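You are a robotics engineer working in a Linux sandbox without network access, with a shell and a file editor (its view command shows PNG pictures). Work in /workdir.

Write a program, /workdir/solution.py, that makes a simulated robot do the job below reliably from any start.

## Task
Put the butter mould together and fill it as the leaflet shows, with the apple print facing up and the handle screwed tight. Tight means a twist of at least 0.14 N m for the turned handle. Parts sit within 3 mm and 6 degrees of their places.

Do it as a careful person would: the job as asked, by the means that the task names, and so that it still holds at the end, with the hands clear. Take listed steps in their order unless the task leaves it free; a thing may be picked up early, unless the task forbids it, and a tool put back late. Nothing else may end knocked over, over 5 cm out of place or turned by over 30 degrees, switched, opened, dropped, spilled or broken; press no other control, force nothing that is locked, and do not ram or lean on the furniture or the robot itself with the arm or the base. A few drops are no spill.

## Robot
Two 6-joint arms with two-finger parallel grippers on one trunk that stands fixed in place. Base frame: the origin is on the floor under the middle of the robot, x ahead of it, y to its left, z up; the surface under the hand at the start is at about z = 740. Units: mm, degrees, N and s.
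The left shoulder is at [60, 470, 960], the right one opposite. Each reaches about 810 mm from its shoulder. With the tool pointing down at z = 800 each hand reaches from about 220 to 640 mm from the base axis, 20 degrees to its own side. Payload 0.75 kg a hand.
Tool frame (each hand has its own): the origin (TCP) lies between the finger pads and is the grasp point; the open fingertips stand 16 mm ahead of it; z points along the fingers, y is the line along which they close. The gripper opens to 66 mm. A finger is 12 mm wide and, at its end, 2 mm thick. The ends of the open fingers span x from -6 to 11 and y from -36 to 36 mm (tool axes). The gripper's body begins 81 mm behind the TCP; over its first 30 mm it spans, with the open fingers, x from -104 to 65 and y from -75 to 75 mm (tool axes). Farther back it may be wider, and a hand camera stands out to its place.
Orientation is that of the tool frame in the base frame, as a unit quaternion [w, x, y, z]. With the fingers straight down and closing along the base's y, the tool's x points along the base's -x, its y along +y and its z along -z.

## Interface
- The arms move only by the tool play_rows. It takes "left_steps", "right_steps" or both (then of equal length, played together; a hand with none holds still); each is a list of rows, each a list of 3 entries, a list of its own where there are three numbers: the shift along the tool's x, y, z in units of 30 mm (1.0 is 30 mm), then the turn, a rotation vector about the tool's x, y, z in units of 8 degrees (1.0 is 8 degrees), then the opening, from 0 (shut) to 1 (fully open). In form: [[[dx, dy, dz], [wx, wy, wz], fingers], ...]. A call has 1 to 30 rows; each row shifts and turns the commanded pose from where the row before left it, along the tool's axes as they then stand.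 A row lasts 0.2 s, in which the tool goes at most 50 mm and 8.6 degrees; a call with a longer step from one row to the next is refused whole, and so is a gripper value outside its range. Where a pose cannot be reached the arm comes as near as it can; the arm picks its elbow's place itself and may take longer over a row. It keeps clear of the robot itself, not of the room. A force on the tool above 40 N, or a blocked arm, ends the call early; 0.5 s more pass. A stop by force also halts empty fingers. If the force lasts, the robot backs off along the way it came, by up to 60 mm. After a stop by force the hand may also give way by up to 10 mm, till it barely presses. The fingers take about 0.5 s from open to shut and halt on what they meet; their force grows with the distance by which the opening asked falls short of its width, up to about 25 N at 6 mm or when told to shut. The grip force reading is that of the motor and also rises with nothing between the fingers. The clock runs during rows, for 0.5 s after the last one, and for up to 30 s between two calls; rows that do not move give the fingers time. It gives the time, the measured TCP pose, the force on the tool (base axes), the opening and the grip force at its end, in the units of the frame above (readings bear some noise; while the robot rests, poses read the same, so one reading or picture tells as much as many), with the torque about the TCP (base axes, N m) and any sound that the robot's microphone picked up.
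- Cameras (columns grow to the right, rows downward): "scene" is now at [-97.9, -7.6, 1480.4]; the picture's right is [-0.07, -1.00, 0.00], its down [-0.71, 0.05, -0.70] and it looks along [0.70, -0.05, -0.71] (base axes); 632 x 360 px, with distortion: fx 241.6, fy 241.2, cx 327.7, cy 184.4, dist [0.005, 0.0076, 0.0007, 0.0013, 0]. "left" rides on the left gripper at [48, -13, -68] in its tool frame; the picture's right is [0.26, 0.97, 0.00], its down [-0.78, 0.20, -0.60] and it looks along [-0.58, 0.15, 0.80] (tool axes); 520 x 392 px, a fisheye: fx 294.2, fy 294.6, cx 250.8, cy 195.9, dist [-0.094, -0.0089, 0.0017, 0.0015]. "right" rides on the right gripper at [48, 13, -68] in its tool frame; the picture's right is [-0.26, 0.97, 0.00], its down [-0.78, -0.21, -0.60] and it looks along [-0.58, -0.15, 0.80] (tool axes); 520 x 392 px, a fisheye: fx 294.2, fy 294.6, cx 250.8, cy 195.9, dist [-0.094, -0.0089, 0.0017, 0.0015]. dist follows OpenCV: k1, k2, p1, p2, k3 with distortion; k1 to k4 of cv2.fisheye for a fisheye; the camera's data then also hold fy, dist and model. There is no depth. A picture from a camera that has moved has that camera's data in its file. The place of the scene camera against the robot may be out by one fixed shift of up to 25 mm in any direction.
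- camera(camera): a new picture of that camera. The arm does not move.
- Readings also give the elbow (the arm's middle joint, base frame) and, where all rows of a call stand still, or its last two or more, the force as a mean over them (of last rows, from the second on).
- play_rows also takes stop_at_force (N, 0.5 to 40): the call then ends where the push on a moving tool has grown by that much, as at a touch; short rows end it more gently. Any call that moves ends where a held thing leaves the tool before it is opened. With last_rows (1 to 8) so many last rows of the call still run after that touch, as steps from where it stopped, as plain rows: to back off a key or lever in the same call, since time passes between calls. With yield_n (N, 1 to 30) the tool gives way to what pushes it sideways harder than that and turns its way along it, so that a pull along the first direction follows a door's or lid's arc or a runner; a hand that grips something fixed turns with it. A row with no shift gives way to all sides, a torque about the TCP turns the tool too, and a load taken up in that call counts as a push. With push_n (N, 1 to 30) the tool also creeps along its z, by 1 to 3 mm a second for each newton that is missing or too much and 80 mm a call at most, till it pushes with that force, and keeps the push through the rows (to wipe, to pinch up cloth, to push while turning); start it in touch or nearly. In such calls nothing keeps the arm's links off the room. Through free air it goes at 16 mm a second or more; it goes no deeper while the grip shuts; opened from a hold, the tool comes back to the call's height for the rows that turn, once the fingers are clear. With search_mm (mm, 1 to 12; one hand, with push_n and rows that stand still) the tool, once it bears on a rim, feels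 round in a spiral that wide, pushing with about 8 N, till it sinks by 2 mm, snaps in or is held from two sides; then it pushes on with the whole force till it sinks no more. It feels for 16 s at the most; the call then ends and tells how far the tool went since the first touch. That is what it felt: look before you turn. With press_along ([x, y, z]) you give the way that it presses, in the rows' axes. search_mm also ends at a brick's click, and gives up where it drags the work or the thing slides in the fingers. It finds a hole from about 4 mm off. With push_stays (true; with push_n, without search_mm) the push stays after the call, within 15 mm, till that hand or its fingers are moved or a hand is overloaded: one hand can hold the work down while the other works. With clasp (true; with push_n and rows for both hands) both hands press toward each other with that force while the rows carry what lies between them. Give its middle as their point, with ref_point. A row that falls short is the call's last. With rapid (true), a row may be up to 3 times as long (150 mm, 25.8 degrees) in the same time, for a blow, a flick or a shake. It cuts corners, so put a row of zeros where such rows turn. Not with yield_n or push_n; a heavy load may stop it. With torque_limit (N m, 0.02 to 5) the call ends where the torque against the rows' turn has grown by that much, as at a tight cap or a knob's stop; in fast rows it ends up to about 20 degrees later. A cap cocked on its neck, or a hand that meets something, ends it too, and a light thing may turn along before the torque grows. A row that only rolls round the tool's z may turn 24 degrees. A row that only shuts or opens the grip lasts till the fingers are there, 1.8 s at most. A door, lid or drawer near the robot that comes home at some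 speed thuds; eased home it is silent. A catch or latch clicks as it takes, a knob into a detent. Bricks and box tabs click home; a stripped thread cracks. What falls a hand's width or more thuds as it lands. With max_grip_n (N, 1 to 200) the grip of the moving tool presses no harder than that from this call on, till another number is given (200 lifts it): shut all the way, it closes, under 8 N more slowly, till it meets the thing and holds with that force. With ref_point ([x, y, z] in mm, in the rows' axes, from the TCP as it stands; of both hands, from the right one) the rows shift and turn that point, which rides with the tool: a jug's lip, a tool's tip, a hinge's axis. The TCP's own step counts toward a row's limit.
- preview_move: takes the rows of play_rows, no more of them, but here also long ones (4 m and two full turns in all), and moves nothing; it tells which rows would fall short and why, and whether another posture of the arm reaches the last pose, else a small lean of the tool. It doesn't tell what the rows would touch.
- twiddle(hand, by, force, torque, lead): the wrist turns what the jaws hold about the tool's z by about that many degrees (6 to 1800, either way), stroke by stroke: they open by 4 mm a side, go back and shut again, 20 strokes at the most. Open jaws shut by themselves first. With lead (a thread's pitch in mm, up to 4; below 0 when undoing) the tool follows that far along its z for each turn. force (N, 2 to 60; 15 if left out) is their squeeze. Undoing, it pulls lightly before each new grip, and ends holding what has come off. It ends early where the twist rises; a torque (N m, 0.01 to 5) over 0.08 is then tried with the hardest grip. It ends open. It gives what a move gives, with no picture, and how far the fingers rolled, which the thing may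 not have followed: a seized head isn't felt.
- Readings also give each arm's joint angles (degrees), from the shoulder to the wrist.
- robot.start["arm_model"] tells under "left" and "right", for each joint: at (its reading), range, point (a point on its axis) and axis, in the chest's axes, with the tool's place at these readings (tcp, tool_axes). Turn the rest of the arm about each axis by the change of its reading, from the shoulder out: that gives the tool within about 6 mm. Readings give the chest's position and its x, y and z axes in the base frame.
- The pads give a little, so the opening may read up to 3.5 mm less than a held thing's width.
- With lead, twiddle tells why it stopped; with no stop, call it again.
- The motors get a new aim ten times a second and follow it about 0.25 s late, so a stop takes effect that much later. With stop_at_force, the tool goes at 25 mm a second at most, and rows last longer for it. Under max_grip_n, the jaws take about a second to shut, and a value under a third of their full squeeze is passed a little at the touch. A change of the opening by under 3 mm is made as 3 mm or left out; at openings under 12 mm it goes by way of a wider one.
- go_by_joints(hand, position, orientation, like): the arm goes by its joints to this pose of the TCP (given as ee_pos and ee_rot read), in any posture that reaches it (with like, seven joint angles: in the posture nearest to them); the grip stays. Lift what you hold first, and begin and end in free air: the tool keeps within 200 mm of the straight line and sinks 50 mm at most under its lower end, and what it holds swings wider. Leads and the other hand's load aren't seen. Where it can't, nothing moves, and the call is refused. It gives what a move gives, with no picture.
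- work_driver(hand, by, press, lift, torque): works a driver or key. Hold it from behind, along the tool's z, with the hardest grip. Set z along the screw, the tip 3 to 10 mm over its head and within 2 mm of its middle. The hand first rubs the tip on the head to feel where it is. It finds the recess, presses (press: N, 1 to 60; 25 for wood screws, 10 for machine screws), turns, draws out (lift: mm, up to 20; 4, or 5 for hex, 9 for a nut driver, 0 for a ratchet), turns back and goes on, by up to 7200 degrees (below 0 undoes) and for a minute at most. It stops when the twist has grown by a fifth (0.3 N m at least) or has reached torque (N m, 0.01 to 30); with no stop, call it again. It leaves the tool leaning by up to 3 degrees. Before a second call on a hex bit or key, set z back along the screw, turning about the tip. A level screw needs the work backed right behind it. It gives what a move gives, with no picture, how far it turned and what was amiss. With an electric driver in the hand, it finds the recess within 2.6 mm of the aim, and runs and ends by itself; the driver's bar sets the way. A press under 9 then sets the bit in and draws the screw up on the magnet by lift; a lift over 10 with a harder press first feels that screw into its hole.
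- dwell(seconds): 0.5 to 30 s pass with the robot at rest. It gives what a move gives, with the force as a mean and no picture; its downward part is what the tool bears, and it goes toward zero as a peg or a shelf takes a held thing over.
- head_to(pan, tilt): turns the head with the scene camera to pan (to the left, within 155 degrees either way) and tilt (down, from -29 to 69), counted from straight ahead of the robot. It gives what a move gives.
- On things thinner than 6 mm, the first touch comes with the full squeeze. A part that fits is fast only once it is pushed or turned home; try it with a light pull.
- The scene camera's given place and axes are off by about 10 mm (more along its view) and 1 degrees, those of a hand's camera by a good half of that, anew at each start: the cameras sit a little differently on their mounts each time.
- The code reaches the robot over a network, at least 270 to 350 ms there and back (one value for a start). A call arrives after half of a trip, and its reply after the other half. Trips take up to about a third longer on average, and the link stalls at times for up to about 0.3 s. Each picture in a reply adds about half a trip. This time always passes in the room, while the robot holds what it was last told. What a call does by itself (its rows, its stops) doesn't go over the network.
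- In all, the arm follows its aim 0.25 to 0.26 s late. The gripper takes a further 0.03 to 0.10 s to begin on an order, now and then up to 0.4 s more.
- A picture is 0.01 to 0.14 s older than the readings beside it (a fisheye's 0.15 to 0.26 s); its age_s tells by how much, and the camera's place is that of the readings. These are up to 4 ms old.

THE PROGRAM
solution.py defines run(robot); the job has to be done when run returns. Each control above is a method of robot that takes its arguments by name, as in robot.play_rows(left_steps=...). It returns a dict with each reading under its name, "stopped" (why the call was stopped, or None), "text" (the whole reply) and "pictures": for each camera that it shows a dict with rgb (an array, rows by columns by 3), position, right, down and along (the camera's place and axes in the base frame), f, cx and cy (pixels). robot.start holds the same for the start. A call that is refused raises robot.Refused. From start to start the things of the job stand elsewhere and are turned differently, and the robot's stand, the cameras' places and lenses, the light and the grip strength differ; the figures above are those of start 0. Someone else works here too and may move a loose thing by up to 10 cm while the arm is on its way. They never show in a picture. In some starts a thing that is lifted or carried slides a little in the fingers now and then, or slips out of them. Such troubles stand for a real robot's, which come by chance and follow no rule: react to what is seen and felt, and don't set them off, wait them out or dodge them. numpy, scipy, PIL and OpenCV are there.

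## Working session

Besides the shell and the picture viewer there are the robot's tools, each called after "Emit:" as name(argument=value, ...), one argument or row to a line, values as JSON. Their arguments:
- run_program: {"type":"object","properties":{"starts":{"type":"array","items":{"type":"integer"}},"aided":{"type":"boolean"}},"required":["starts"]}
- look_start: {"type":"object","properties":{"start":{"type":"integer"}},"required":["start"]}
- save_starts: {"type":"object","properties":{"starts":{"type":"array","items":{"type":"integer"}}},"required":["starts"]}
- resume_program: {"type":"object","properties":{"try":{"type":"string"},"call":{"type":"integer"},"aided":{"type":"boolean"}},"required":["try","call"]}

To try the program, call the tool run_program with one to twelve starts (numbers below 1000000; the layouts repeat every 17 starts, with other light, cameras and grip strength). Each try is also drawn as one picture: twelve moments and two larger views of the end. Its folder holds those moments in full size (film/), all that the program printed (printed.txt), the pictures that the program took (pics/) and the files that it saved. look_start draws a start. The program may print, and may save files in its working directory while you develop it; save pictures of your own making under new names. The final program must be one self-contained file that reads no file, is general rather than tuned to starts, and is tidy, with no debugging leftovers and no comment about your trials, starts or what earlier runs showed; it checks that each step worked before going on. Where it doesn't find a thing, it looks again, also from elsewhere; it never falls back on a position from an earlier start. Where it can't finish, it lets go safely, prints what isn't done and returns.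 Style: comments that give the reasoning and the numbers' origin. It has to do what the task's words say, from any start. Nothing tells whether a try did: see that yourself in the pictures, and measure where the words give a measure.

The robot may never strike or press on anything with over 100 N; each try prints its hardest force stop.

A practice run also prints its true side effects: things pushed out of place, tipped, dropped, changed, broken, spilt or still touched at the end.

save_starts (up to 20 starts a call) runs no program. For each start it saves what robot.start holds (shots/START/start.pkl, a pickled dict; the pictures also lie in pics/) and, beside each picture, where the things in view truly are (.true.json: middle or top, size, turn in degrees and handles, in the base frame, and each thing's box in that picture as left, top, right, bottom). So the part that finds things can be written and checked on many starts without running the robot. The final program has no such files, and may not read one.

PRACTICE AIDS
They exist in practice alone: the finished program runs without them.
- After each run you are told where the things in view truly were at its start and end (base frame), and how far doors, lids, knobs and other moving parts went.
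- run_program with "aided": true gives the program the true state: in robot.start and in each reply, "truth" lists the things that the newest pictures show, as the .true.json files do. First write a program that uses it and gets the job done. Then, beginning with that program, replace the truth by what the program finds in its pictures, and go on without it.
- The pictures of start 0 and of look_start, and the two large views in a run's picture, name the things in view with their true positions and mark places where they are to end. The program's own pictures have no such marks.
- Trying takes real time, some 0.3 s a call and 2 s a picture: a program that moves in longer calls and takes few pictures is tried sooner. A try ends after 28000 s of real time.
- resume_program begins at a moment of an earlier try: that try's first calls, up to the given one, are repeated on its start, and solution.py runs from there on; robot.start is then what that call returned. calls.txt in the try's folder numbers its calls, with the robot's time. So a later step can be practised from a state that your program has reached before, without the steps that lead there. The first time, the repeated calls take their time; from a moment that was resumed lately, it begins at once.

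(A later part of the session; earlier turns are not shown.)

```bash
cd /workdir; ls; ls src dev; wc -l src/*; cat dev/b.sh dev/build.py dev/rec.py dev/note.py dev/x_4.py; free -m
```

```text
__pycache__
ck60.pkl
ck80.pkl
dev
pics
runs
shots
solution.py
src
start0
tmp
dev:
b.sh
ba.py
ba2.py
bi.py
build.py
cal1.py
cal2.py
cl.py
cl2.py
crops.py
dbg.py
ed.py
f1.py
fc.py
fd.py
fing.py
fr1.py
fz.py
fz2.py
hb.py
hc.py
hr.py
hs.py
hx.py
jl.py
k1.py
k2.py
kin.py
kin0.py
lay.py
lk.py
ln.py
ls.py
mk.py
mk2.py
models0.py
mont.py
n.sh
nc.py
note.py
ov.py
p1.py
p2.py
raw.py
rec.py
rect.py
replay.py
rk.py
rp.py
show.py
sl.py
sol.py
st1.py
st2.py
sv.py
t1.py
t2.py
t3.py
t4.py
t5.py
t6.py
t7.py
t8.py
t9.py
tf.py
tr.py
vis0.py
x_1.py
x_2.py
x_3.py
x_4.py
x_5.py
x_6.py
x_7.py
x_8.py
x_band.py
x_survey.py
x_truth.py
xlib.py

src:
a_geometry.py
b_shapes.py
c_vision.py
d_world.py
e_find.py
f_arm.py
g_plan.py
h_job.py
i_steps.py
   128 src/a_geometry.py
   175 src/b_shapes.py
   160 src/c_vision.py
   307 src/d_world.py
   280 src/e_find.py
   187 src/f_arm.py
   264 src/g_plan.py
   543 src/h_job.py
   258 src/i_steps.py
  2302 total
cd /workdir && python dev/build.py dev/rec.py dev/note.py dev/x_4.py && python -m py_compile solution.py
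import glob,sys
parts=sorted(glob.glob('/workdir/src/[a-y]_*.py'))
s=''.join(open(p).read() for p in parts).rstrip()+'\n'
open('/workdir/dev/sol.py','w').write(s+'\n\n'+open('/workdir/dev/note.py').read())
extra=''.join('\n\n'+open(a).read() for a in sys.argv[1:])
open('/workdir/solution.py','w').write(s+extra)
import pickle as _pickle
class Recorder:
    def __init__(s,robot):
        s._r=robot;s.start=robot.start;s.Refused=robot.Refused;s.log=[('start',{},dict(robot.start))];s.truth=robot.start.get('truth')
    def __getattr__(s,name):
        f=getattr(s._r,name)
        def g(**kw):
            r=f(**kw);s.log.append((name,kw,dict(r)))
            if r.get('truth'): s.truth=r['truth']
            return r
        return g
    def dump(s):
        out=[]
        for n,kw,r in s.log:
            r=dict(r)
            if r.get('pictures'):
                r['pictures']={k:{**p,'rgb':cv2.imencode('.png',np.asarray(p['rgb']))[1]} for k,p in r['pictures'].items()}
            out.append((n,kw,r))
        _pickle.dump(out,open('log.pkl','wb'))
np.set_printoptions(suppress=True,linewidth=170,precision=1)
def _f(x):
    if isinstance(x,(float,np.floating)): return round(float(x),2)
    if isinstance(x,dict): return ' '.join(f'{k}:{_f(v)}' for k,v in x.items())
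    if isinstance(x,tuple): return ' '.join(str(_f(v)) for v in x)
    if isinstance(x,np.ndarray): return '['+' '.join(f'{v:.1f}' for v in x.ravel())+']'
    return x
ROBOT=None
def note(*a):
    line=' '.join(str(v) for v in [f'[{len(ROBOT.log)-1+globals().get("OFFSET",0) if ROBOT else 0}]',*[_f(x) for x in a]])
    real=ROBOT is not None and type(ROBOT._r).__name__!="Fake"
    if real: open('notes.txt','a').write(line+'\n')
    if not real or str(a[0]).isupper(): print(line[:150])
RESUME=None
def checkpoint(J):
    if not hasattr(J.robot,"_r") or type(J.robot._r).__name__=="Fake": return
    W=J.world;r=J.robot;J.robot=None
    for a in J.arms: a.robot=None;a.reply={k:v for k,v in a.reply.items() if k!='pictures'}
    class P(_pickle.Pickler):
        def persistent_id(s,o):
            if isinstance(o,type) and o.__name__ in globals() and globals()[o.__name__] is o: return ('g',o.__name__)
            if isinstance(o,Shape): return ('s',[k for k,v in SHAPES.items() if v is o][0])
    P(open(f'ck{len(r.log)-1+OFFSET}.pkl','wb')).dump(J)
    J.robot=r
    for a in J.arms: a.robot=r
OFFSET=0
def restore(robot,path):
    global OFFSET
    class U(_pickle.Unpickler):
        def persistent_load(s,i): return globals()[i[1]] if i[0]=='g' else SHAPES[i[1]]
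    J=U(open(path,'rb')).load();J.__dict__.setdefault('homes',{});J.__dict__.setdefault('rightings',2);J.robot=robot;OFFSET=int(path.split('ck')[-1][:-4])
    for a in J.arms: a.robot=robot
    return J
_run=run;_Job=Job
def run(robot):
    global ROBOT
    ROBOT=robot=Recorder(robot)
    if RESUME:
        J=restore(robot,RESUME);J.survey0=J.survey
        def first(*a): del J.survey,J.calibrate,J.survey0
        J.survey=first;J.calibrate=lambda:None
        _Job.__init__=lambda s,r:None;_Job.__new__=lambda c,*a:J
    try: _run(robot)
    except SystemExit: note('END')
    finally: robot.dump()
               total        used        free      shared  buff/cache   available
Mem:            3984         375        3282          13         568        3609
Swap:              0           0           0
```

```bash
cd /workdir; cat src/a_geometry.py src/b_shapes.py src/c_vision.py
```

```text
import collections
import contextlib
import functools
import itertools
import re

import cv2
import numpy as np
from scipy.spatial.transform import Rotation

TABLE = 740.0  # height of the work top; all lengths are in mm, all angles in degrees


class Trouble(Exception):
    """A step could not be done as planned."""


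# ------------------------------------------------------------------ geometry

def pose(R=None, p=None):
    T = np.eye(4)
    if R is not None:
        T[:3, :3] = R
    if p is not None:
        T[:3, 3] = p
    return T


def inv(T):
    return np.linalg.inv(T)


def turn(x=0.0, y=0.0, z=0.0):
    """The pose turned by the rotation vector (x, y, z)."""
    return pose(cv2.Rodrigues(np.radians([x, y, z], dtype=float))[0])


def shift(x=0.0, y=0.0, z=0.0):
    return pose(None, (x, y, z))


def step(v):
    """The pose given by three shifts and a rotation vector."""
    return shift(*v[:3]) @ turn(*v[3:])


def unstep(T):
    return np.r_[T[:3, 3], Rotation.from_matrix(T[:3, :3]).as_rotvec(degrees=True)]


def apply(T, P):
    return np.asarray(P, float) @ T[:3, :3].T + T[:3, 3]


def adjoint(T):
    """Takes a small step in the axes of T to the same step in the axes that T is given in."""
    R, A = T[:3, :3], np.zeros((6, 6))
    A[:3, :3] = A[3:, 3:] = R
    A[:3, 3:] = np.radians(np.cross(T[:3, 3], R.T).T)
    return A


def unit(v):
    return v / (np.linalg.norm(v, axis=-1, keepdims=True) + 1e-12)


def heading(v):
    return float(np.degrees(np.arctan2(v[1], v[0])))


def wrap(angle):
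    return (angle + 180.0) % 360.0 - 180.0


def flat(x, y, yaw, height=0.0):
    """The pose of a thing that stands level, so high above the table."""
    return shift(x, y, TABLE + height) @ turn(z=yaw)


def ramp(value, low, high):
    return np.clip((value - low) / (high - low), 0.0, 1.0)


DOWN = turn(y=180)  # the tool pointing down, its camera on the side of -x

# ---------------------------------------------------------------- kinematics
# Link lengths and joint ranges are those of robot.start["arm_model"]. The left arm mirrors
# the right one in the signs of its readings only, so both use the same formulae here.

SHOULDER = {"left": np.array([60.0, 470.0, 960.0]), "right": np.array([60.0, -470.0, 960.0])}
UPPER_ARM, FOREARM, WRIST_TO_TCP, ELBOW_KINK = 305.85, 300.0, 199.73, 11.227
# Inside the ranges, and clear of the straight elbow and the straight wrist.
JOINT_LOW = np.array([-150.0, -90.0, 20.0, -120.0, 12.0, -172.0])
JOINT_HIGH = np.array([150.0, 69.5, 160.0, 120.0, 124.0, 172.0])
JOINT_MARGIN = np.array([30.0, 15.0, 35.0, 30.0, 25.0, 25.0])  # nearer to a limit than this, work gets awkward


def chain(side, q):
    """The tool's pose, and a point and the direction of each joint's axis."""
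    waist = shift(*SHOULDER[side]) @ turn(z=q[0])
    elbow = waist @ turn(y=q[1] + ELBOW_KINK) @ shift(z=UPPER_ARM)
    wrist = elbow @ turn(y=q[2] - ELBOW_KINK) @ shift(z=FOREARM) @ turn(z=q[3])
    tool = wrist @ turn(y=q[4]) @ turn(z=q[5]) @ shift(z=WRIST_TO_TCP)
    points = np.array([T[:3, 3] for T in (waist, waist, elbow, wrist, wrist, wrist)])
    axes = np.array([waist[:3, 2], waist[:3, 1], waist[:3, 1], wrist[:3, 2], wrist[:3, 1], tool[:3, 2]])
    return tool, points, axes


def solve_joints(side, T):
    """Joint angles (elbow up) for one tool pose or a stack of them; too far gives a straight elbow."""
    R = T[..., :3, :3]
    w = T[..., :3, 3] - WRIST_TO_TCP * R[..., 2] - SHOULDER[side]
    waist = np.arctan2(w[..., 1], w[..., 0])
    bend = np.arccos(np.clip(((w * w).sum(-1) - UPPER_ARM ** 2 - FOREARM ** 2) / (2 * UPPER_ARM * FOREARM), -1, 1))
    lean = (np.arctan2(np.hypot(w[..., 0], w[..., 1]), w[..., 2])
            - np.arctan2(FOREARM * np.sin(bend), UPPER_ARM + FOREARM * np.cos(bend)))
    x, y, z = np.moveaxis(R, (-2, -1), (0, 1))  # the tool's axes are turned back into the forearm's
    x, y = np.cos(waist) * x + np.sin(waist) * y, np.cos(waist) * y - np.sin(waist) * x
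    x, z = np.cos(lean + bend) * x - np.sin(lean + bend) * z, np.cos(lean + bend) * z + np.sin(lean + bend) * x
    q = np.stack([waist, lean, bend, np.arctan2(y[2], x[2]), np.arccos(np.clip(z[2], -1, 1)), np.arctan2(z[1], -z[0])], -1)
    return np.degrees(q) + [0, -ELBOW_KINK, ELBOW_KINK, 0, 0, 0]


def joint_room(q):
    """How far the tightest joint is from its limit, in margins; below zero the pose is out of reach."""
    return (np.minimum(q - JOINT_LOW, JOINT_HIGH - q) / JOINT_MARGIN).min(-1)


# -------------------------------------------------------------------- shapes

class Shape:
    """A solid made of boxes (x0, x1, y0, y1, z0, z1) and turned pieces (x, y, [(z, radius), ...]).

    It keeps points along its edges, each with its piece of the edge (a vector) and the normals of the two
    faces that meet there. Rings (x, y, z, radius) are circles that show on a top face.
    chamfer(x, y, z) gives the size of the chamfer on the outer edge at that place. inner is how much
    an edge within the outline counts against the outline itself: little where the edges are rounded.
    """

    def __init__(self, colour, boxes=(), turned=(), rings=(), chamfer=lambda x, y, z: 0.0, inner=0.5):
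        self.colour, self.inner = colour, inner
        self.boxes = np.array([[b[0::2], b[1::2]] for b in boxes], float).reshape(-1, 2, 3)
        self.turned = [(np.array([x, y], float), np.array(profile, float)) for x, y, profile in turned]
        blocks = [[[*(c - p[:, 1].max()), p[0, 0]], [*(c + p[:, 1].max()), p[-1, 0]]] for c, p in self.turned]
        self.blocks = np.concatenate([self.boxes, np.reshape(blocks, (-1, 2, 3))])
        self.low, self.high = self.blocks[:, 0].min(0), self.blocks[:, 1].max(0)
        self.middle, self.radius = (self.low + self.high) / 2, np.linalg.norm(self.high - self.low) / 2
        edges = [e for box in self.boxes for e in self._box_edges(box, chamfer)]
        for centre, profile in self.turned:
            line = np.vstack([[profile[0, 0], 0], profile, [profile[-1, 0], 0]])
            normals = unit(np.diff(line, axis=0)[:, ::-1] * [-1, 1])
            edges += [self._ring(*centre, z, r, a, b) for (z, r), a, b in zip(profile, normals, normals[1:])]
        edges += [self._ring(*ring, (1, 0), (1, 0)) for ring in rings]
        self.edge = np.concatenate([np.full(len(e[0]), i) for i, e in enumerate(edges)])
        self.points, self.along, self.face_a, self.face_b, self.convex = map(np.concatenate, zip(*edges))
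        self.skin = self._skin()

    def _box_edges(self, box, chamfer):
        signs = np.array([(1, 1), (1, -1), (-1, 1), (-1, -1)])
        for axis, i, j in itertools.product(range(3), (0, 1), (0, 1)):
            d, u, v = np.roll(np.eye(3), -axis, axis=0)
            length = (box[1] - box[0]) @ d - 2
            n = max(int(length / 3.7) + 1, min(int(length / 1.1), 8))  # short edges fix a board's place along its length
            P = np.outer(box[0] @ d + 1 + length * (np.arange(n) + 0.5) / n, d) + box[i] * u + box[j] * v
            # Of the four quarters round a real edge, one (convex) or three (concave) are solid.
            solid = np.stack([self._in_boxes(P + 0.2 * (s * u + t * v)) for s, t in signs], 1)
            P, solid = P[solid.sum(1) % 2 == 1], solid[solid.sum(1) % 2 == 1]
            convex = solid.sum(1) == 1
            out = np.where(convex[:, None], -signs[solid.argmax(1)], signs[solid.argmin(1)])
            a, b, d, size = out[:, :1] * u, out[:, 1:] * v, np.tile(d * length / n, (len(P), 1)), (chamfer(*P.T) * convex)[:, None]
            cut, slant = size[:, 0] > 0, unit(a + b)
            yield P - size * b, d, a, np.where(cut[:, None], slant, b), convex
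            yield [column[cut] for column in (P - size * a, d, slant, b, convex)]

    @staticmethod
    def _ring(x, y, z, radius, normal_a, normal_b):
        n = 24 if radius > 8 else 12
        angle = np.arange(n) * 2 * np.pi / n
        out, up = np.c_[np.cos(angle), np.sin(angle), np.zeros(n)], np.array([0.0, 0.0, 1.0])
        a, b = (rise * up + outward * out for rise, outward in (normal_a, normal_b))
        return [x, y, z] + radius * out, np.cross(up, out) * radius * 2 * np.pi / n, a, b, np.ones(n, bool)

    def _in_boxes(self, P):
        return ((P[:, None] > self.boxes[:, 0]) & (P[:, None] < self.boxes[:, 1])).all(2).any(1)

    def _skin(self):
        """Points spread through the solid, a little under its surface, for colour and clearance tests."""
        grids = [np.stack(np.meshgrid(*(np.linspace(a + 2, b - 2, int((b - a) / 12) + 2) for a, b in box.T)), -1)
                 for box in self.boxes]
        for centre, profile in self.turned:
            for z in np.linspace(profile[0, 0] + 2, profile[-1, 0] - 2, 5):
                grids.append(self._ring(*centre, z, np.interp(z, *profile.T) - 2, (0, 1), (0, 1))[0])
        return np.vstack([g.reshape(-1, 3) for g in grids])

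    def outline(self, eye):
        """Edge points that face the eye: place, piece of edge, outward direction (on the silhouette), edge number."""
        view = eye - self.points
        sees_a, sees_b = (self.face_a * view).sum(1) > 0, (self.face_b * view).sum(1) > 0
        out = unit(np.cross(self.along, view))
        out *= (np.sign((out * (self.face_a + self.face_b)).sum(1)) * (sees_a != sees_b))[:, None]
        keep = np.where(self.convex, sees_a | sees_b, sees_a & sees_b) & ((sees_a != sees_b) | (self.inner > 0))
        parts = [(self.points[keep], self.along[keep], out[keep], self.edge[keep])]
        for centre, profile in self.turned:
            for (z0, r0), (z1, r1) in zip(profile, profile[1:]):
                slope, t = (r1 - r0) / (z1 - z0), np.array([[0.2], [0.5], [0.8]])
                grazing = (r0 + slope * (eye[2] - z0)) / np.linalg.norm(eye[:2] - centre)
                for sign in (1, -1) if abs(grazing) < 1 else ():
                    angle = np.radians(heading(eye[:2] - centre)) + sign * np.arccos(grazing)
                    u = np.array([np.cos(angle), np.sin(angle)])
                    parts.append((np.c_[centre + (r0 + (r1 - r0) * t) * u, z0 + (z1 - z0) * t],
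                                  np.tile(np.r_[slope * u, 1] * (z1 - z0) / 3, (3, 1)), np.tile(unit(np.r_[u, -slope]), (3, 1)),
                                  np.full(3, self.edge[-1] + len(parts))))
        return [np.concatenate(column) for column in zip(*parts)]

    def hides(self, eye, P):
        """Which of the points lie behind the solid, seen from the eye."""
        far = np.linalg.norm(P - eye, axis=1)
        ray = (P - eye) / far[:, None] + 1e-9
        thin = 0.2  # lets the solid's own silhouette through
        a, b = ((corner - eye) / ray[:, None] for corner in (self.blocks[:, 0] + thin, self.blocks[:, 1] - thin))
        enter, leave = np.minimum(a, b).max(2), np.minimum(np.maximum(a, b).min(2), far[:, None] - 2.5)
        hit = (enter < leave) & (leave > 0)
        for k, (centre, profile) in enumerate(self.turned, len(self.boxes)):
            i = np.nonzero(hit[:, k])[0]
            Q = eye + ray[i] * np.linspace(enter[i, k], leave[i, k], 16)[..., None]
            inside = np.linalg.norm(Q[..., :2] - centre, axis=-1) < np.interp(Q[..., 2], *profile.T) - 0.3
            hit[i, k] = inside.any(0)
        return hit.any(1)

    def distance(self, P):
        """Distance of each point from the solid, below zero inside it."""
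        d = np.maximum(self.blocks[:, 0] - P[..., None, :], P[..., None, :] - self.blocks[:, 1])
        return (np.linalg.norm(np.maximum(d, 0), axis=-1) + np.minimum(d.max(-1), 0)).min(-1)


def both(*boxes, axis):
    """The boxes and their mirror images along x (axis 0) or y (axis 1)."""
    i = 2 * axis
    return [c for b in boxes for c in (b, (*b[:i], -b[i + 1], -b[i], *b[i + 2:]))]


def rack(length, width, slot, gap):
    """A plate with two slots, each between two rails."""
    rails = [(-length, length, y - 3, y + 3, 8, 18.7) for y in (slot - gap - 3, slot + gap + 3)]
    return Shape("grey", [(-length, length, -width, width, 0, 8)] + both(*rails, axis=1))


# Sizes measured in close pictures. Each origin is the middle of the part's foot; the bottom
# edges are eased, so they show 1 mm above it. A side's grooves face its +y.
SHAPES = {
    "base": Shape("wood", [(-108, 108, -61.7, 61.7, 1, 13.7), (-89.3, 89.3, -29.1, 29.1, 13.7, 23.3)]
                  + both((-89.3, 89.3, 42.5, 61.7, 13.7, 23.3), axis=1) + both((89.3, 108, -61.7, 61.7, 13.7, 23.3), axis=0),
                  [(x, 0, [(23.3, 3.8), (31.7, 3.8), (33, 2.5)]) for x in (-39.1, 39.1)],
                  chamfer=lambda x, y, z: 0.8 * (abs(x) < 100) * (abs(y) < 50) * (z > 23)),
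    "print": Shape("wood", [(-50.1, 50.1, -28.6, 28.6, 1, 12.3)], rings=[(x, 0, 12.3, 5.0) for x in (-39, 39)]),
    "side": Shape("wood", [(-51.25, 51.25, -6, 6, 1, 76)]
                  + both((51.25, 62.5, -6, 2.05, 1, 76), (62.5, 68.7, -6, 6, 1, 76), (68.7, 80, -6, 6, 1, 69.1),
                         (80, 88.2, -6, 6, 1, 76), axis=0),
                  chamfer=lambda x, y, z: 1.1 * (z > 75.5) * np.where(abs(x) < 51.3, y > 2.1, (abs(y) < 5.6) * (abs(abs(x) - 74) < 8))),
    "end": Shape("wood", [(-5, 5, -33, 33, 1, 65.5)], chamfer=lambda x, y, z: 0.7 * (z > 65)),
    "clamp": Shape("wood", [(-5, 5, -52.2, 52.2, 18.2, 36.4)] + both((-5, 5, 42.6, 52.2, 1, 18.2), axis=1),
                   chamfer=lambda x, y, z: 1.5 * (z > 36)),
    "butter": Shape("butter", [(-48.9, 48.9, -26.75, 26.75, 0, 44)], chamfer=lambda x, y, z: 1.6, inner=0),
    "held butter": Shape("butter", [(-49, 49, -26.2, 26.2, 0, 44)], chamfer=lambda x, y, z: 1.6, inner=0),  # it gives
    "press": Shape("wood", [(-50.3, 50.3, -28.3, 28.3, 1, 15.5)], [(0, 0, [(15.5, 3.8), (29.2, 3.8), (30, 3)])]),
    "handle": Shape("wood", turned=[(0, 0, [(0, 12.8), (4, 12.8), (10, 9.9), (14.7, 9.9), (22.4, 16.7), (36.9, 16.7), (42, 10.1)])],
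                    inner=0.1),
    "slate": Shape("grey", [(-65, 65, -42, 42, 0, 7)]),
    "long rack": rack(70, 44, 28.2, 7.3),
    "short rack": rack(30, 41, 26.3, 6.3),
}


class Fingers:
    """The two fingers at one opening, as the hand's own camera sees them (measured in its pictures)."""

    colour, inner = "dark", 0.0
    middle, radius = np.zeros(3), 40.0
    # Corners of one finger: x, distance outward from the pad's face, z.
    TIP = [(-1.3, -0.1, 16.0), (8.3, 0.0, 16.2), (8.3, 1.9, 16.4), (-1.3, 1.9, 16.0)]
    WAIST = [(-17.5, 4.2, -30.0), (15.0, 4.2, -30.0), (17.8, 21.5, -30.0), (-17.5, 21.5, -30.0)]
    ROOT = [(-32.0, 8.0, -72.0), (24.0, 8.0, -72.0), (26.0, 40.0, -72.0), (-32.0, 40.0, -72.0)]

    def __init__(self, width):
        self.width = width
        self.corners = [(np.array([self.TIP, self.WAIST, self.ROOT]) + [0, width / 2, 0]) * [1, s, 1] for s in (1, -1)]
        self.skin = np.vstack([np.linspace(tip.mean(0), waist.mean(0), 12)[1:] for tip, waist, _ in self.corners])

    def outline(self, eye):
        parts = []
        for tip, waist, _ in self.corners:
            for a, b, n in ((tip[0], waist[0], 16), (tip[0], tip[1], 3), (tip[2], (tip[2] + 2 * waist[2]) / 3, 16)):
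                P = np.linspace(a, b, n + 3)[2:-1]
                out = unit(np.cross(b - a, eye - P))
                out *= np.sign((out * (P - (tip.mean(0) + waist.mean(0)) / 2)).sum(1))[:, None]
                parts.append((P, np.tile((b - a) / n, (n, 1)), out, np.full(n, len(parts))))
        return [np.concatenate(column) for column in zip(*parts)]

    def hulls(self):
        """Points along the edges of each finger's two convex pieces."""
        return [np.linspace(c[i], c[i + 1], 6).reshape(-1, 3) for c in self.corners for i in (0, 1)]


# ------------------------------------------------------------------ pictures

def white_balance(rgb):
    """Gains that take a camera's colour cast out: they give the table, the bluest thing in view, its usual colour."""
    pixels = cv2.GaussianBlur(np.asarray(rgb, np.float32), (0, 0), 1.5).reshape(-1, 3) + 1
    pixels = pixels[(pixels.sum(1) > 0.4 * np.percentile(pixels.sum(1), 75)) & (pixels.max(1) < 250)]
    redness = pixels[:, 0] / pixels[:, 2]
    table = pixels[redness < 1.1 * np.percentile(redness, 5)]
    return np.float32([0.87, 1.0, 1.07] / np.median(table / table[:, 1:2], 0))


class Picture:
    """One camera picture with its lens model and the colour maps that the search works on."""

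    def __init__(self, data, gains, arm=None):
        self.arm, self.joints = arm, arm and arm.q.copy()
        self.focal, self.centre = np.array([data["f"], data["fy"]]), np.array([data["cx"], data["cy"]])
        self.lens, self.fisheye = data["dist"], data["model"] == "fisheye"
        self.rgb = cv2.GaussianBlur(np.asarray(data["rgb"], np.float32) * gains, (0, 0), 0.6)
        self.size = np.array(self.rgb.shape[1::-1])
        self.blocked = self.rgb.max(2) < 6  # the black corners of a fisheye; the robot is added later
        r, g, b = cv2.split(self.rgb)
        # Warmth is counted from the blue table's own, which varies with the light: then slate
        # shows 0.12, the racks 0.19, wood and butter over 0.28. Green tells butter from wood.
        warmth, green = (r - b) / (r + b + 20), (g - b) / np.maximum(r - b, 10)
        blue = warmth[warmth < -0.04]
        warmth = warmth - (np.median(blue) if blue.size > 0.03 * r.size else -0.11)
        table, warm, yellow = 1 - ramp(warmth, 0.03, 0.08), ramp(warmth, 0.17, 0.3), ramp(green, 0.57, 0.68)
        bright = self.rgb.max(2) / np.percentile(self.rgb.max(2), 75)
        self.maps = {"wood": warm * (1 - yellow), "butter": warm * yellow, "table": table,
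                     "grey": (1 - table) * (1 - ramp(warmth, 0.22, 0.34)),
                     "dark": (1 - warm) * (1 - ramp(bright, 0.4, 0.65)), "shade": np.log(self.rgb.mean(2) + 12) * 3}

    def project(self, P):
        """Pixels of points given in the camera's axes (OpenCV's two lens models)."""
        k, xy = self.lens, P[..., :2]
        if self.fisheye:
            r = np.hypot(P[..., 0], P[..., 1]) + 1e-9
            angle = np.minimum(np.arctan2(r, P[..., 2]), 1.4)
            xy = xy * (angle * np.polyval([*k[3::-1], 1], angle ** 2) / r)[..., None]
        else:
            xy = xy / np.maximum(P[..., 2:], 1.0)
            r = np.minimum((xy * xy).sum(-1, keepdims=True), 9.0)
            xy = xy * (1 + r * (k[0] + r * k[1]) + 2 * (xy @ [k[3], k[2]])[..., None]) + r * [k[3], k[2]]
        return xy * self.focal + self.centre

    def sample(self, image, uv, outside=0.0):
        """The image's values at pixels of shape (..., n, 2)."""
        grid = uv.reshape(-1, uv.shape[-2], 2).astype(np.float32)
        values = cv2.remap(image, grid, None, cv2.INTER_LINEAR, borderValue=(outside,) * 4)
        return values.reshape(uv.shape[:-1] + image.shape[2:])

    def clear(self, uv):
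        """Which pixels lie well inside the picture and are not covered by the robot."""
        i = np.clip(uv, 0, self.size - 1).astype(int)
        return ((uv > 5) & (uv < self.size - 6)).all(-1) & ~self.blocked[i[..., 1], i[..., 0]]

    @functools.lru_cache(maxsize=40)
    def slope(self, name, blur):
        """Gradient of a colour map, scaled so that a full step gives 1 at any blur."""
        gy, gx = np.gradient(cv2.GaussianBlur(self.maps[name].astype(np.float32), (0, 0), blur))
        return np.dstack([gx, gy]) * np.float32(2.5 * np.hypot(blur, 0.8))

    def find_edges(self, uv, normal, spread):
        """How far along each normal the likeliest edge lies, in pixels, and how sure it is (0 to 1)."""
        k = np.arange(-int(2.5 * spread) - 2.5, int(2.5 * spread) + 2.6, 0.5)
        lines = uv[:, None] + k[:, None] * normal[:, None]
        along = (normal[:, ::-1] * [1, -1])[:, None]
        colours = sum(self.sample(self.rgb, lines + j * along) for j in (-1.5, -0.5, 0.5, 1.5)) / 4
        change = np.linalg.norm(colours[:, 3:] - colours[:, :-3], axis=2)
        contrast = change / (np.linalg.norm(colours[:, 3:] + colours[:, :-3], axis=2) / 2 + 30)
        before, here, after, contrast, k = change[:, :-2], change[:, 1:-1], change[:, 2:], contrast[:, 1:-1], k[2:-3] + 0.25
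        sure = (here >= before) & (here > after) & (contrast > 0.025)  # 2.5 % is above the grain
        sure = sure * contrast ** 2 / (contrast ** 2 + 0.06 ** 2)
        best = np.arange(len(uv)), (sure * np.exp(-0.5 * (k / spread) ** 2)).argmax(1)
        between = 0.25 * (before - after)[best] / np.minimum((before - 2 * here + after)[best], -1e-6)
        return k[best[1]] + np.clip(between, -0.25, 0.25), sure[best]


class Sighting:
    """The edges of a shape that a picture should show when the shape has pose T in the camera's axes."""

    def __init__(self, picture, shape, T, others=()):
        self.picture, self.shape = picture, shape
        columns = shape.outline(inv(T)[:3, 3])
        P = apply(T, np.vstack([columns[0], shape.skin]))
        seen = picture.clear(picture.project(P)) & (P[:, 2] > 0.35 * np.linalg.norm(P, axis=1))
        n = len(columns[0])
        for other, U in others:
            i = np.nonzero(seen[:n] if other is shape and U is T else seen)[0]
            seen[i] = ~other.hides(inv(U)[:3, 3], apply(inv(U), P[i]))
        self.points, self.along, self.out, self.edge = (c[seen[:n]] for c in columns)
        span = np.linalg.norm(picture.project(apply(T, self.points + self.along)) - picture.project(apply(T, self.points)), axis=1)
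        self.weight = np.where(self.out.any(1), 1.0, shape.inner) * np.minimum(span / 4, 1)  # points under 4 pixels apart tell the same
        self.skin, self.in_view = shape.skin[seen[n:]], seen[n:].mean()

    def linearise(self, T):
        """Pixels and normals of the edge points, and how the pixels move with a small step of T."""
        P, R, project = apply(T, self.points), T[:3, :3], self.picture.project
        uv = project(P)
        move = np.stack([(project(P + 0.01 * R[:, i]) - uv) / 0.01 for i in range(3)], -1)
        normal = unit(np.einsum("nij,nj->ni", move, self.along))[:, ::-1] * [1, -1]
        normal *= np.where(np.einsum("ni,nij,nj->n", normal, move, self.out) < 0, -1, 1)[:, None]
        return uv, normal, np.concatenate([move, np.radians(np.cross(self.points[:, None], move))], -1)

    def search(self, T, cov, random, by_colour):
        """The step from T, drawn from its covariance, that lays the edges best on the picture's.

        Against the table the part's colour leads it best; wood on wood shows in shade only.
        """
        picture, colour = self.picture, self.shape.colour
        values, vectors = np.linalg.eigh(cov)
        root, x = vectors * np.sqrt(np.maximum(values, 0)), np.zeros(6)
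        pick = np.argsort(random.random(len(self.points)) / self.weight)[:160]
        rim = self.out[pick].any(1)
        _, normal, J = (c[pick] for c in self.linearise(T))
        spread = np.sqrt(((J @ root) ** 2).sum((1, 2)).mean())
        draws = random.normal(size=(int(np.clip(150 * spread, 300, 2500)) * (1 if by_colour else 2), 6)) * 1.2
        for blur in [b for b in ((8, 4, 2) if by_colour else (2,)) if b < 0.6 * spread] + [2, 1, 1, 1]:
            steps = draws @ root.T
            R = Rotation.from_rotvec(steps[:, 3:], degrees=True).as_matrix()
            uv = picture.project(apply(T, self.points[pick] @ R.transpose(0, 2, 1) + steps[:, None, :3]))
            # Across the silhouette the part's colour has to end; inner edges only change in shade.
            score = np.clip(-(picture.sample(picture.slope(colour, blur), uv) * normal).sum(-1), -0.3, 0.8) * rim * by_colour
            if blur <= 2:
                score = score + 0.6 * np.tanh(np.abs((picture.sample(picture.slope("shade", blur), uv) * normal).sum(-1)) * 2)
            elite = draws[np.argsort(0.004 * (draws ** 2).sum(1) - np.average(score, 1, np.sqrt(self.weight[pick])))[:20]]
            x = root @ elite[0]
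            scatter = (random.normal(size=(280, 20)) @ (elite - elite.mean(0))) / 7
            draws = np.vstack([elite, elite[random.integers(10, size=280)] + scatter
                               + random.normal(size=(280, 6)) * 0.3 * blur / max(spread, 1)])
        return x

    def refine(self, T, cov, x):
        """Gauss-Newton from step x. Gives the step, the picture's information on it and the share of edges found."""
        for spread in (2.0, 1.4, 1.0, 1.0):
            uv, normal, J = self.linearise(T @ step(x))
            J = np.einsum("ni,nij->nj", normal, J)
            offset, sure = self.picture.find_edges(uv, normal, spread)
            if self.shape.colour == "butter":
                # Its rounded edges shade off within the outline; the outline is where the yellow ends.
                sure *= 1 - self.picture.sample(self.picture.maps["butter"], uv + (offset + 3)[None, :, None] * normal)[0]
            offset, previous = offset + J @ x, x
            for _ in range(3):
                miss = offset - J @ x
                weight = sure / (1 + (miss / (0.6 * spread)) ** 2) ** 2 * self.weight
                # An edge's points share its error (about 0.3 pixel), so a long edge counts little more than a short one.
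                weight /= 0.3 ** 2 * (2 + 0.5 * np.bincount(self.edge, weight)[self.edge])
                information, pull = J.T @ (J * weight[:, None]), J.T @ (weight * offset)
                x = cov @ np.linalg.solve(np.eye(6) + information @ cov, pull)
        found = np.minimum(2 * sure, 1) * (np.abs(offset - J @ x) < 1.1)
        share = np.average(found, weights=self.weight)
        return x, information, pull, share * ramp(self.colour_share(T @ step(x)), 0.2, 0.7)

    def colour_share(self, T):
        """The share of the part's surface that shows its colour."""
        uv = self.picture.project(apply(T, self.skin))
        return self.picture.sample(self.picture.maps[self.shape.colour], uv[None]).mean() if len(uv) else 1.0
```

```bash
cd /workdir; cat src/d_world.py
```

```text
# ----------------------------------------------------------------- estimator
# The arms read several degrees off, and the fits leave about a millimetre of play. So one Kalman
# filter carries everything that is uncertain: each arm's joint offsets, each camera's mount and
# each part's pose, as a tree of frames. Every picture corrects all of them together.

class Frame:
    """A pose relative to a parent frame (None: the room), with six uncertain numbers."""

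    def __init__(self, world, parent, local, sigma):
        self.world, self.parent, self.local = world, parent, local
        self.slot = slice(len(world.cov), len(world.cov) + 6)
        world.frames.append(self)
        world.cov = np.pad(world.cov, (0, 6))
        world.cov[self.slot, self.slot] = np.diag(np.square(sigma))

    def pose(self):
        return self.local if self.parent is None else self.parent.pose() @ self.local

    def own_motion(self):
        return adjoint(self.pose())

    def motion(self):
        """How this frame moves in the room with each of the filter's numbers."""
        G = np.zeros((6, len(self.world.cov))) if self.parent is None else self.parent.motion()
        G[:, self.slot] = self.own_motion()
        return G

    def relative(self, other):
        """How this frame moves against another (None: the room), in its own axes."""
        return adjoint(inv(self.pose())) @ (self.motion() - (0 if other is None else other.motion()))

    def correct(self, x):
        self.local = self.local @ step(x)

    def loosen(self, sigma, keep=1.0, axes=None):
        """Adds uncertainty along the given axes (a pose in the room); keep is the share of the old error that stays."""
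        A = np.eye(6) if axes is None else adjoint(inv(self.pose()) @ axes)
        F, cov = A @ np.diag(np.ones(6) * keep) @ np.linalg.inv(A), self.world.cov
        cov[self.slot] = F @ cov[self.slot]
        cov[:, self.slot] = cov[:, self.slot] @ F.T
        cov[self.slot, self.slot] += A @ np.diag(np.square(sigma)) @ A.T

    def set_pose(self, T):
        self.local = T if self.parent is None else inv(self.parent.pose()) @ T

    def attach(self, parent):
        """From now on this frame moves with another one."""
        T, F = self.pose(), np.eye(len(self.world.cov))
        F[self.slot] = self.relative(parent)
        self.world.cov = F @ self.world.cov @ F.T
        self.parent = parent
        self.set_pose(T)

    def rides_on(self, other):
        return self is other or (self.parent is not None and self.parent.rides_on(other))

    def group(self):
        """The bodies that move with this frame, itself first if it is one."""
        return sorted((b for b in self.world.bodies if b.rides_on(self)), key=lambda b: b is not self)


class Joints(Frame):
    """The end of an arm; its uncertain numbers are the offsets of the six joint readings."""

    def __init__(self, world, parent, side, q):
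        super().__init__(world, parent, chain(side, q)[0], [1.0, 0.8, 0.8, 2.5, 2.5, 2.5])
        self.side, self.q, self.offset = side, q, np.zeros(6)

    def own_motion(self):
        _, points, axes = chain(self.side, self.q + self.offset)
        return adjoint(self.parent.pose()) @ np.vstack([np.radians(np.cross(points, axes)).T, axes.T])

    def correct(self, x):
        self.offset = self.offset + x
        self.local = chain(self.side, self.q + self.offset)[0]


class Body(Frame):
    def __init__(self, world, kind, parent, local, sigma):
        super().__init__(world, parent, local, sigma)
        self.kind, self.lean = kind, 0
        world.bodies.append(self)

    @property
    def shape(self):
        held = self.parent is not None and not isinstance(self.parent, Body)
        return SHAPES["held butter" if held and self.kind == "butter" else self.kind]

    def tilt(self, lean):
        """How a board's pose changes as it tips about one edge of its foot."""
        return shift(z=0.09 * abs(lean)) @ (turn(x=lean) if self.kind == "side" else turn(y=lean))

    def set_lean(self, lean):
        self.local, self.lean = self.local @ inv(self.tilt(self.lean)) @ self.tilt(lean), lean

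    def upright(self):
        """The pose without the lean, which is where shutting fingers bring a board."""
        return self.pose() @ inv(self.tilt(self.lean))

    def tumbled(self):
        return self.upright()[2, 2] < 0.97

    def middle(self):
        return apply(self.pose(), self.shape.middle)

    def root(self):
        """The rack or the base that this body stands in; else the body itself."""
        return self.parent if isinstance(self.parent, Body) else self


class Linkage:
    """The frames of one arm: its foot, its joints, the tool and the camera on it."""

    # The cameras' nominal mounts, from the poses that come with their pictures.
    MOUNT = {"left": (47.362, -12.531, -67.542, -31.157, -23.953, 72.406),
             "right": (47.593, 12.637, -68.495, -25.668, -33.379, 100.801)}
    DRIFT = np.array([0.7, 0.7, 0.7, 0.17, 0.17, 0.17])  # what fixed joint offsets leave unexplained

    def __init__(self, world, side, q):
        self.world, self.side, self.width = world, side, 66.0
        self.foot = Frame(world, None, np.eye(4), [9.0, 3.0, 2.5, 0.25, 0.35, 0.1])
        self.joints = Joints(world, self.foot, side, q)
        self.tool = Frame(world, self.joints, np.eye(4), self.DRIFT)
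        self.camera = Frame(world, self.tool, step(self.MOUNT[side]), [5, 5, 5, 0.4, 0.4, 0.4])
        world.arms.append(self)

    @property
    def q(self):
        return self.joints.q

    @property
    def other(self):
        return self.world.arms[self is self.world.arms[0]]

    def moved_to(self, q):
        """Takes new joint readings. The unexplained part of the error is forgotten over some 25 degrees of travel."""
        keep = np.exp(-np.linalg.norm((q - self.q) * [1, 1, 1, 0.5, 0.5, 0.5]) / 25 - 0.01)
        self.joints.q = q
        self.joints.correct(np.zeros(6))
        self.tool.local = step(keep * unstep(self.tool.local))
        self.tool.loosen(self.DRIFT * np.sqrt(1 - keep ** 2), keep)

    def joints_for(self, T):
        """The readings at which the tool truly has pose T (or each pose of a stack)."""
        return solve_joints(self.side, inv(self.foot.local) @ T @ inv(self.tool.local)) - self.joints.offset

    def pose_at(self, q):
        """The tool's true pose at the readings q."""
        return self.foot.local @ chain(self.side, q + self.joints.offset)[0] @ self.tool.local

    def hulls(self):
        """The arm as convex clouds of points in the room."""
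        T, points = self.tool.pose(), chain(self.side, self.q)[1]
        palm = np.array([(x, y, z) for x in (-60, 0, 70) for y in (-75, 0, 75) for z in (-81, -130)])
        ball = 55 * np.vstack([np.eye(3), -np.eye(3)])
        links = [(points[0], points[2]), (points[2], points[3]), (points[3], apply(T, (0, 0, -120)))]
        return ([apply(T, h) for h in Fingers(self.width).hulls()],
                [apply(T, palm)] + [(np.linspace(a, b, 5)[:, None] + ball).reshape(-1, 3) for a, b in links])


class World:
    def __init__(self):
        self.cov, self.frames, self.bodies, self.arms = np.zeros((0, 0)), [], [], []
        self.random = np.random.default_rng(0)
        self.scene_camera, self.handled = None, collections.Counter()  # how often each kind of part was picked up
        self.lost = {}  # for each kind, the pose in which a part was last known
        # Maps: the table's top, where nothing unknown stands on it, and how high unknown things may be.
        self.top, self.free, self.relief = np.ones(GRID.shape[:2], bool), np.zeros(GRID.shape[:2], bool), np.zeros(GRID.shape[:2])

    def save(self):
        return self.cov.copy(), list(self.bodies), [(f, dict(f.__dict__)) for f in self.frames]

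    def restore(self, saved):
        self.cov, self.bodies, self.frames = saved[0].copy(), list(saved[1]), [f for f, _ in saved[2]]
        for frame, state in saved[2]:
            frame.__dict__.update(state)

    def camera_of(self, picture):
        """The picture's camera, with its arm set back to where it was at the time."""
        if picture.arm is None:
            return self.scene_camera
        if not np.array_equal(picture.arm.q, picture.joints):
            picture.arm.moved_to(picture.joints)
        return picture.arm.camera

    @contextlib.contextmanager
    def reviewing(self):
        """Old pictures set the arms back; this brings them up to date afterwards."""
        now = [arm.q for arm in self.arms]
        yield
        for arm, q in zip(self.arms, now):
            arm.moved_to(q)

    def mask_robot(self, picture):
        to_camera, mask = inv(self.camera_of(picture).pose()), picture.blocked.astype(np.uint8)
        for arm in self.arms:
            fingers, rest = arm.hulls()
            for hull in fingers if arm is picture.arm else fingers + rest:
                P = apply(to_camera, hull)
                P = P[P[:, 2] > -0.2 * np.linalg.norm(P, axis=1)] if arm is picture.arm else P[P[:, 2] > 20]
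                if len(P) > 2:
                    cv2.fillConvexPoly(mask, cv2.convexHull(picture.project(P).round().astype(np.int32)), 1)
        picture.blocked = cv2.dilate(mask, cv2.getStructuringElement(cv2.MORPH_ELLIPSE, (9, 9))) > 0

    def absorb(self, H, information, pull):
        """The Kalman update for a measurement of the six numbers H x, given in information form."""
        gain = self.cov @ H.T @ np.linalg.inv(np.eye(6) + information @ H @ self.cov @ H.T)
        x = gain @ pull
        cov = self.cov - gain @ information @ H @ self.cov
        self.cov = (cov + cov.T) / 2
        for frame in self.frames:
            frame.correct(x[frame.slot])

    def sighting(self, picture, shape, T, ignore=()):
        """What the picture should show of a shape at T (camera's axes), among the known bodies."""
        to_camera, others = inv(self.camera_of(picture).pose()), [(shape, T)]
        here = apply(T, shape.middle)
        for body in self.bodies:
            U = to_camera @ body.pose()
            there = apply(U, body.shape.middle)
            apart = np.arccos(np.clip(unit(here) @ unit(there), -1, 1))
            if body not in ignore and apart < 1.6 * (shape.radius / np.linalg.norm(here) + body.shape.radius / np.linalg.norm(there)):
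                others.append((body.shape, U))
        return Sighting(picture, shape, T, others)

    def unexplained(self, picture):
        """A map that is 1 where the picture shows neither the robot nor an edge of a known body."""
        to_camera, weights = inv(self.camera_of(picture).pose()), np.float32(~picture.blocked)
        for body in self.bodies:
            T = to_camera @ body.pose()
            seen = self.sighting(picture, body.shape, T, [body])
            ends = [picture.project(apply(T, seen.points + k * seen.along)) for k in (-0.6, 0.6)]
            cv2.polylines(weights, np.int32(np.stack(ends, 1).round()), False, 0.2, 4)
        return weights

    def match(self, picture, frame, sight, least=0.55, present=False):
        """Fits a frame's shape to the picture and, if it fits, corrects the filter.

        sight(T) gives the Sighting for a pose; present says that the thing is known to be in view.
        Returns the share of edges found; None if too little is in view.
        """
        camera = self.camera_of(picture)
        T, H = inv(camera.pose()) @ frame.pose(), frame.relative(camera)
        cov, seen = H @ self.cov @ H.T, sight(T)
        if len(seen.points) < 20:
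            return None
        _, normal, J = seen.linearise(T)
        spread = np.sqrt(np.einsum("nij,jk,nik->n", J, cov, J).mean())  # in pixels
        # A search over 5 pixels and 3 mm wide can mistake one edge for another unless most of the shape is in view.
        wide = spread > 5 and np.trace(cov[:3, :3]) + np.trace(cov[3:, 3:]) * np.radians(seen.shape.radius / 2) ** 2 > 3 ** 2
        doubtful = wide and not present
        fits = [seen.refine(T, cov, np.zeros(6))] if spread < 12 or present else []
        if spread > 1.2 and (not doubtful or seen.in_view >= 0.5):
            for by_colour in (True, False) if present else (True,):
                x = seen.search(T, cov, self.random, by_colour)
                there = sight(T @ step(x))
                if len(there.points) >= 20:
                    fits.append(there.refine(T, cov, x))
        if not fits:
            return None
        x, information, pull, share = max(fits, key=lambda fit: fit[3])
        if doubtful:
            if seen.in_view < 0.5 and share < 0.8:
                return None
            least = max(least, 0.7)
        if share >= least:
            self.absorb(H, information, pull)
            if np.abs(x).max() > 1.5:
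                # A large correction is not linear in the filter's numbers: make the rest of it as well.
                H = frame.relative(camera)
                rest = unstep(inv(inv(camera.pose()) @ frame.pose()) @ T @ step(x))
                x = self.cov @ H.T @ np.linalg.solve(H @ self.cov @ H.T + 1e-6 * np.eye(6), rest)
                for f in self.frames:
                    f.correct(x[f.slot])
        return share if share >= least else 0.0 if seen.in_view > 0.25 else None

    def in_view(self, picture, body):
        seen = self.sighting(picture, body.shape, inv(self.camera_of(picture).pose()) @ body.pose(), [body])
        return len(seen.points) >= 30 and seen.in_view > 0.15 and np.linalg.norm(self.camera_of(picture).pose()[:3, 3] - body.middle()) < 330

    def see(self, picture, body, least=0.55, present=False):
        return self.match(picture, body, lambda T: self.sighting(picture, body.shape, T, [body]), least, present)

    def follow(self, picture, body, suppose, guesses, enough, doubt=lambda: 0.0):
        """Matches a body that may have moved, trying suppose(guess) for each guess until the fit is good enough.
        guesses tells by how much better each one has to fit, and doubt() how much the outcome adds to that.
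        Returns the share of edges found."""
        before, best = self.save(), (0.0, 0.0, None)
        for guess in sorted(guesses, key=guesses.get):
            suppose(guess)
            share = self.see(picture, body, 0.55 + 1.2 * guesses[guess], present=True) or 0.0
            if share - guesses[guess] - doubt() > best[0]:
                best = share - guesses[guess] - doubt(), share, self.save()
            self.restore(before)
            if best[1] >= enough:
                break
        self.restore(best[2] or before)
        return best[1]

    def observe(self, picture, skip=()):
        """Matches all bodies near enough to be measured, the largest in the picture first."""
        eye = self.camera_of(picture).pose()[:3, 3]
        size = {b: b.shape.radius / np.linalg.norm(b.middle() - eye) for b in self.bodies}
        near = [b for b in self.bodies if np.linalg.norm(b.middle() - eye) < 520 and b not in skip]
        return {b: self.see(picture, b) for b in sorted(near, key=size.get, reverse=True)}
```

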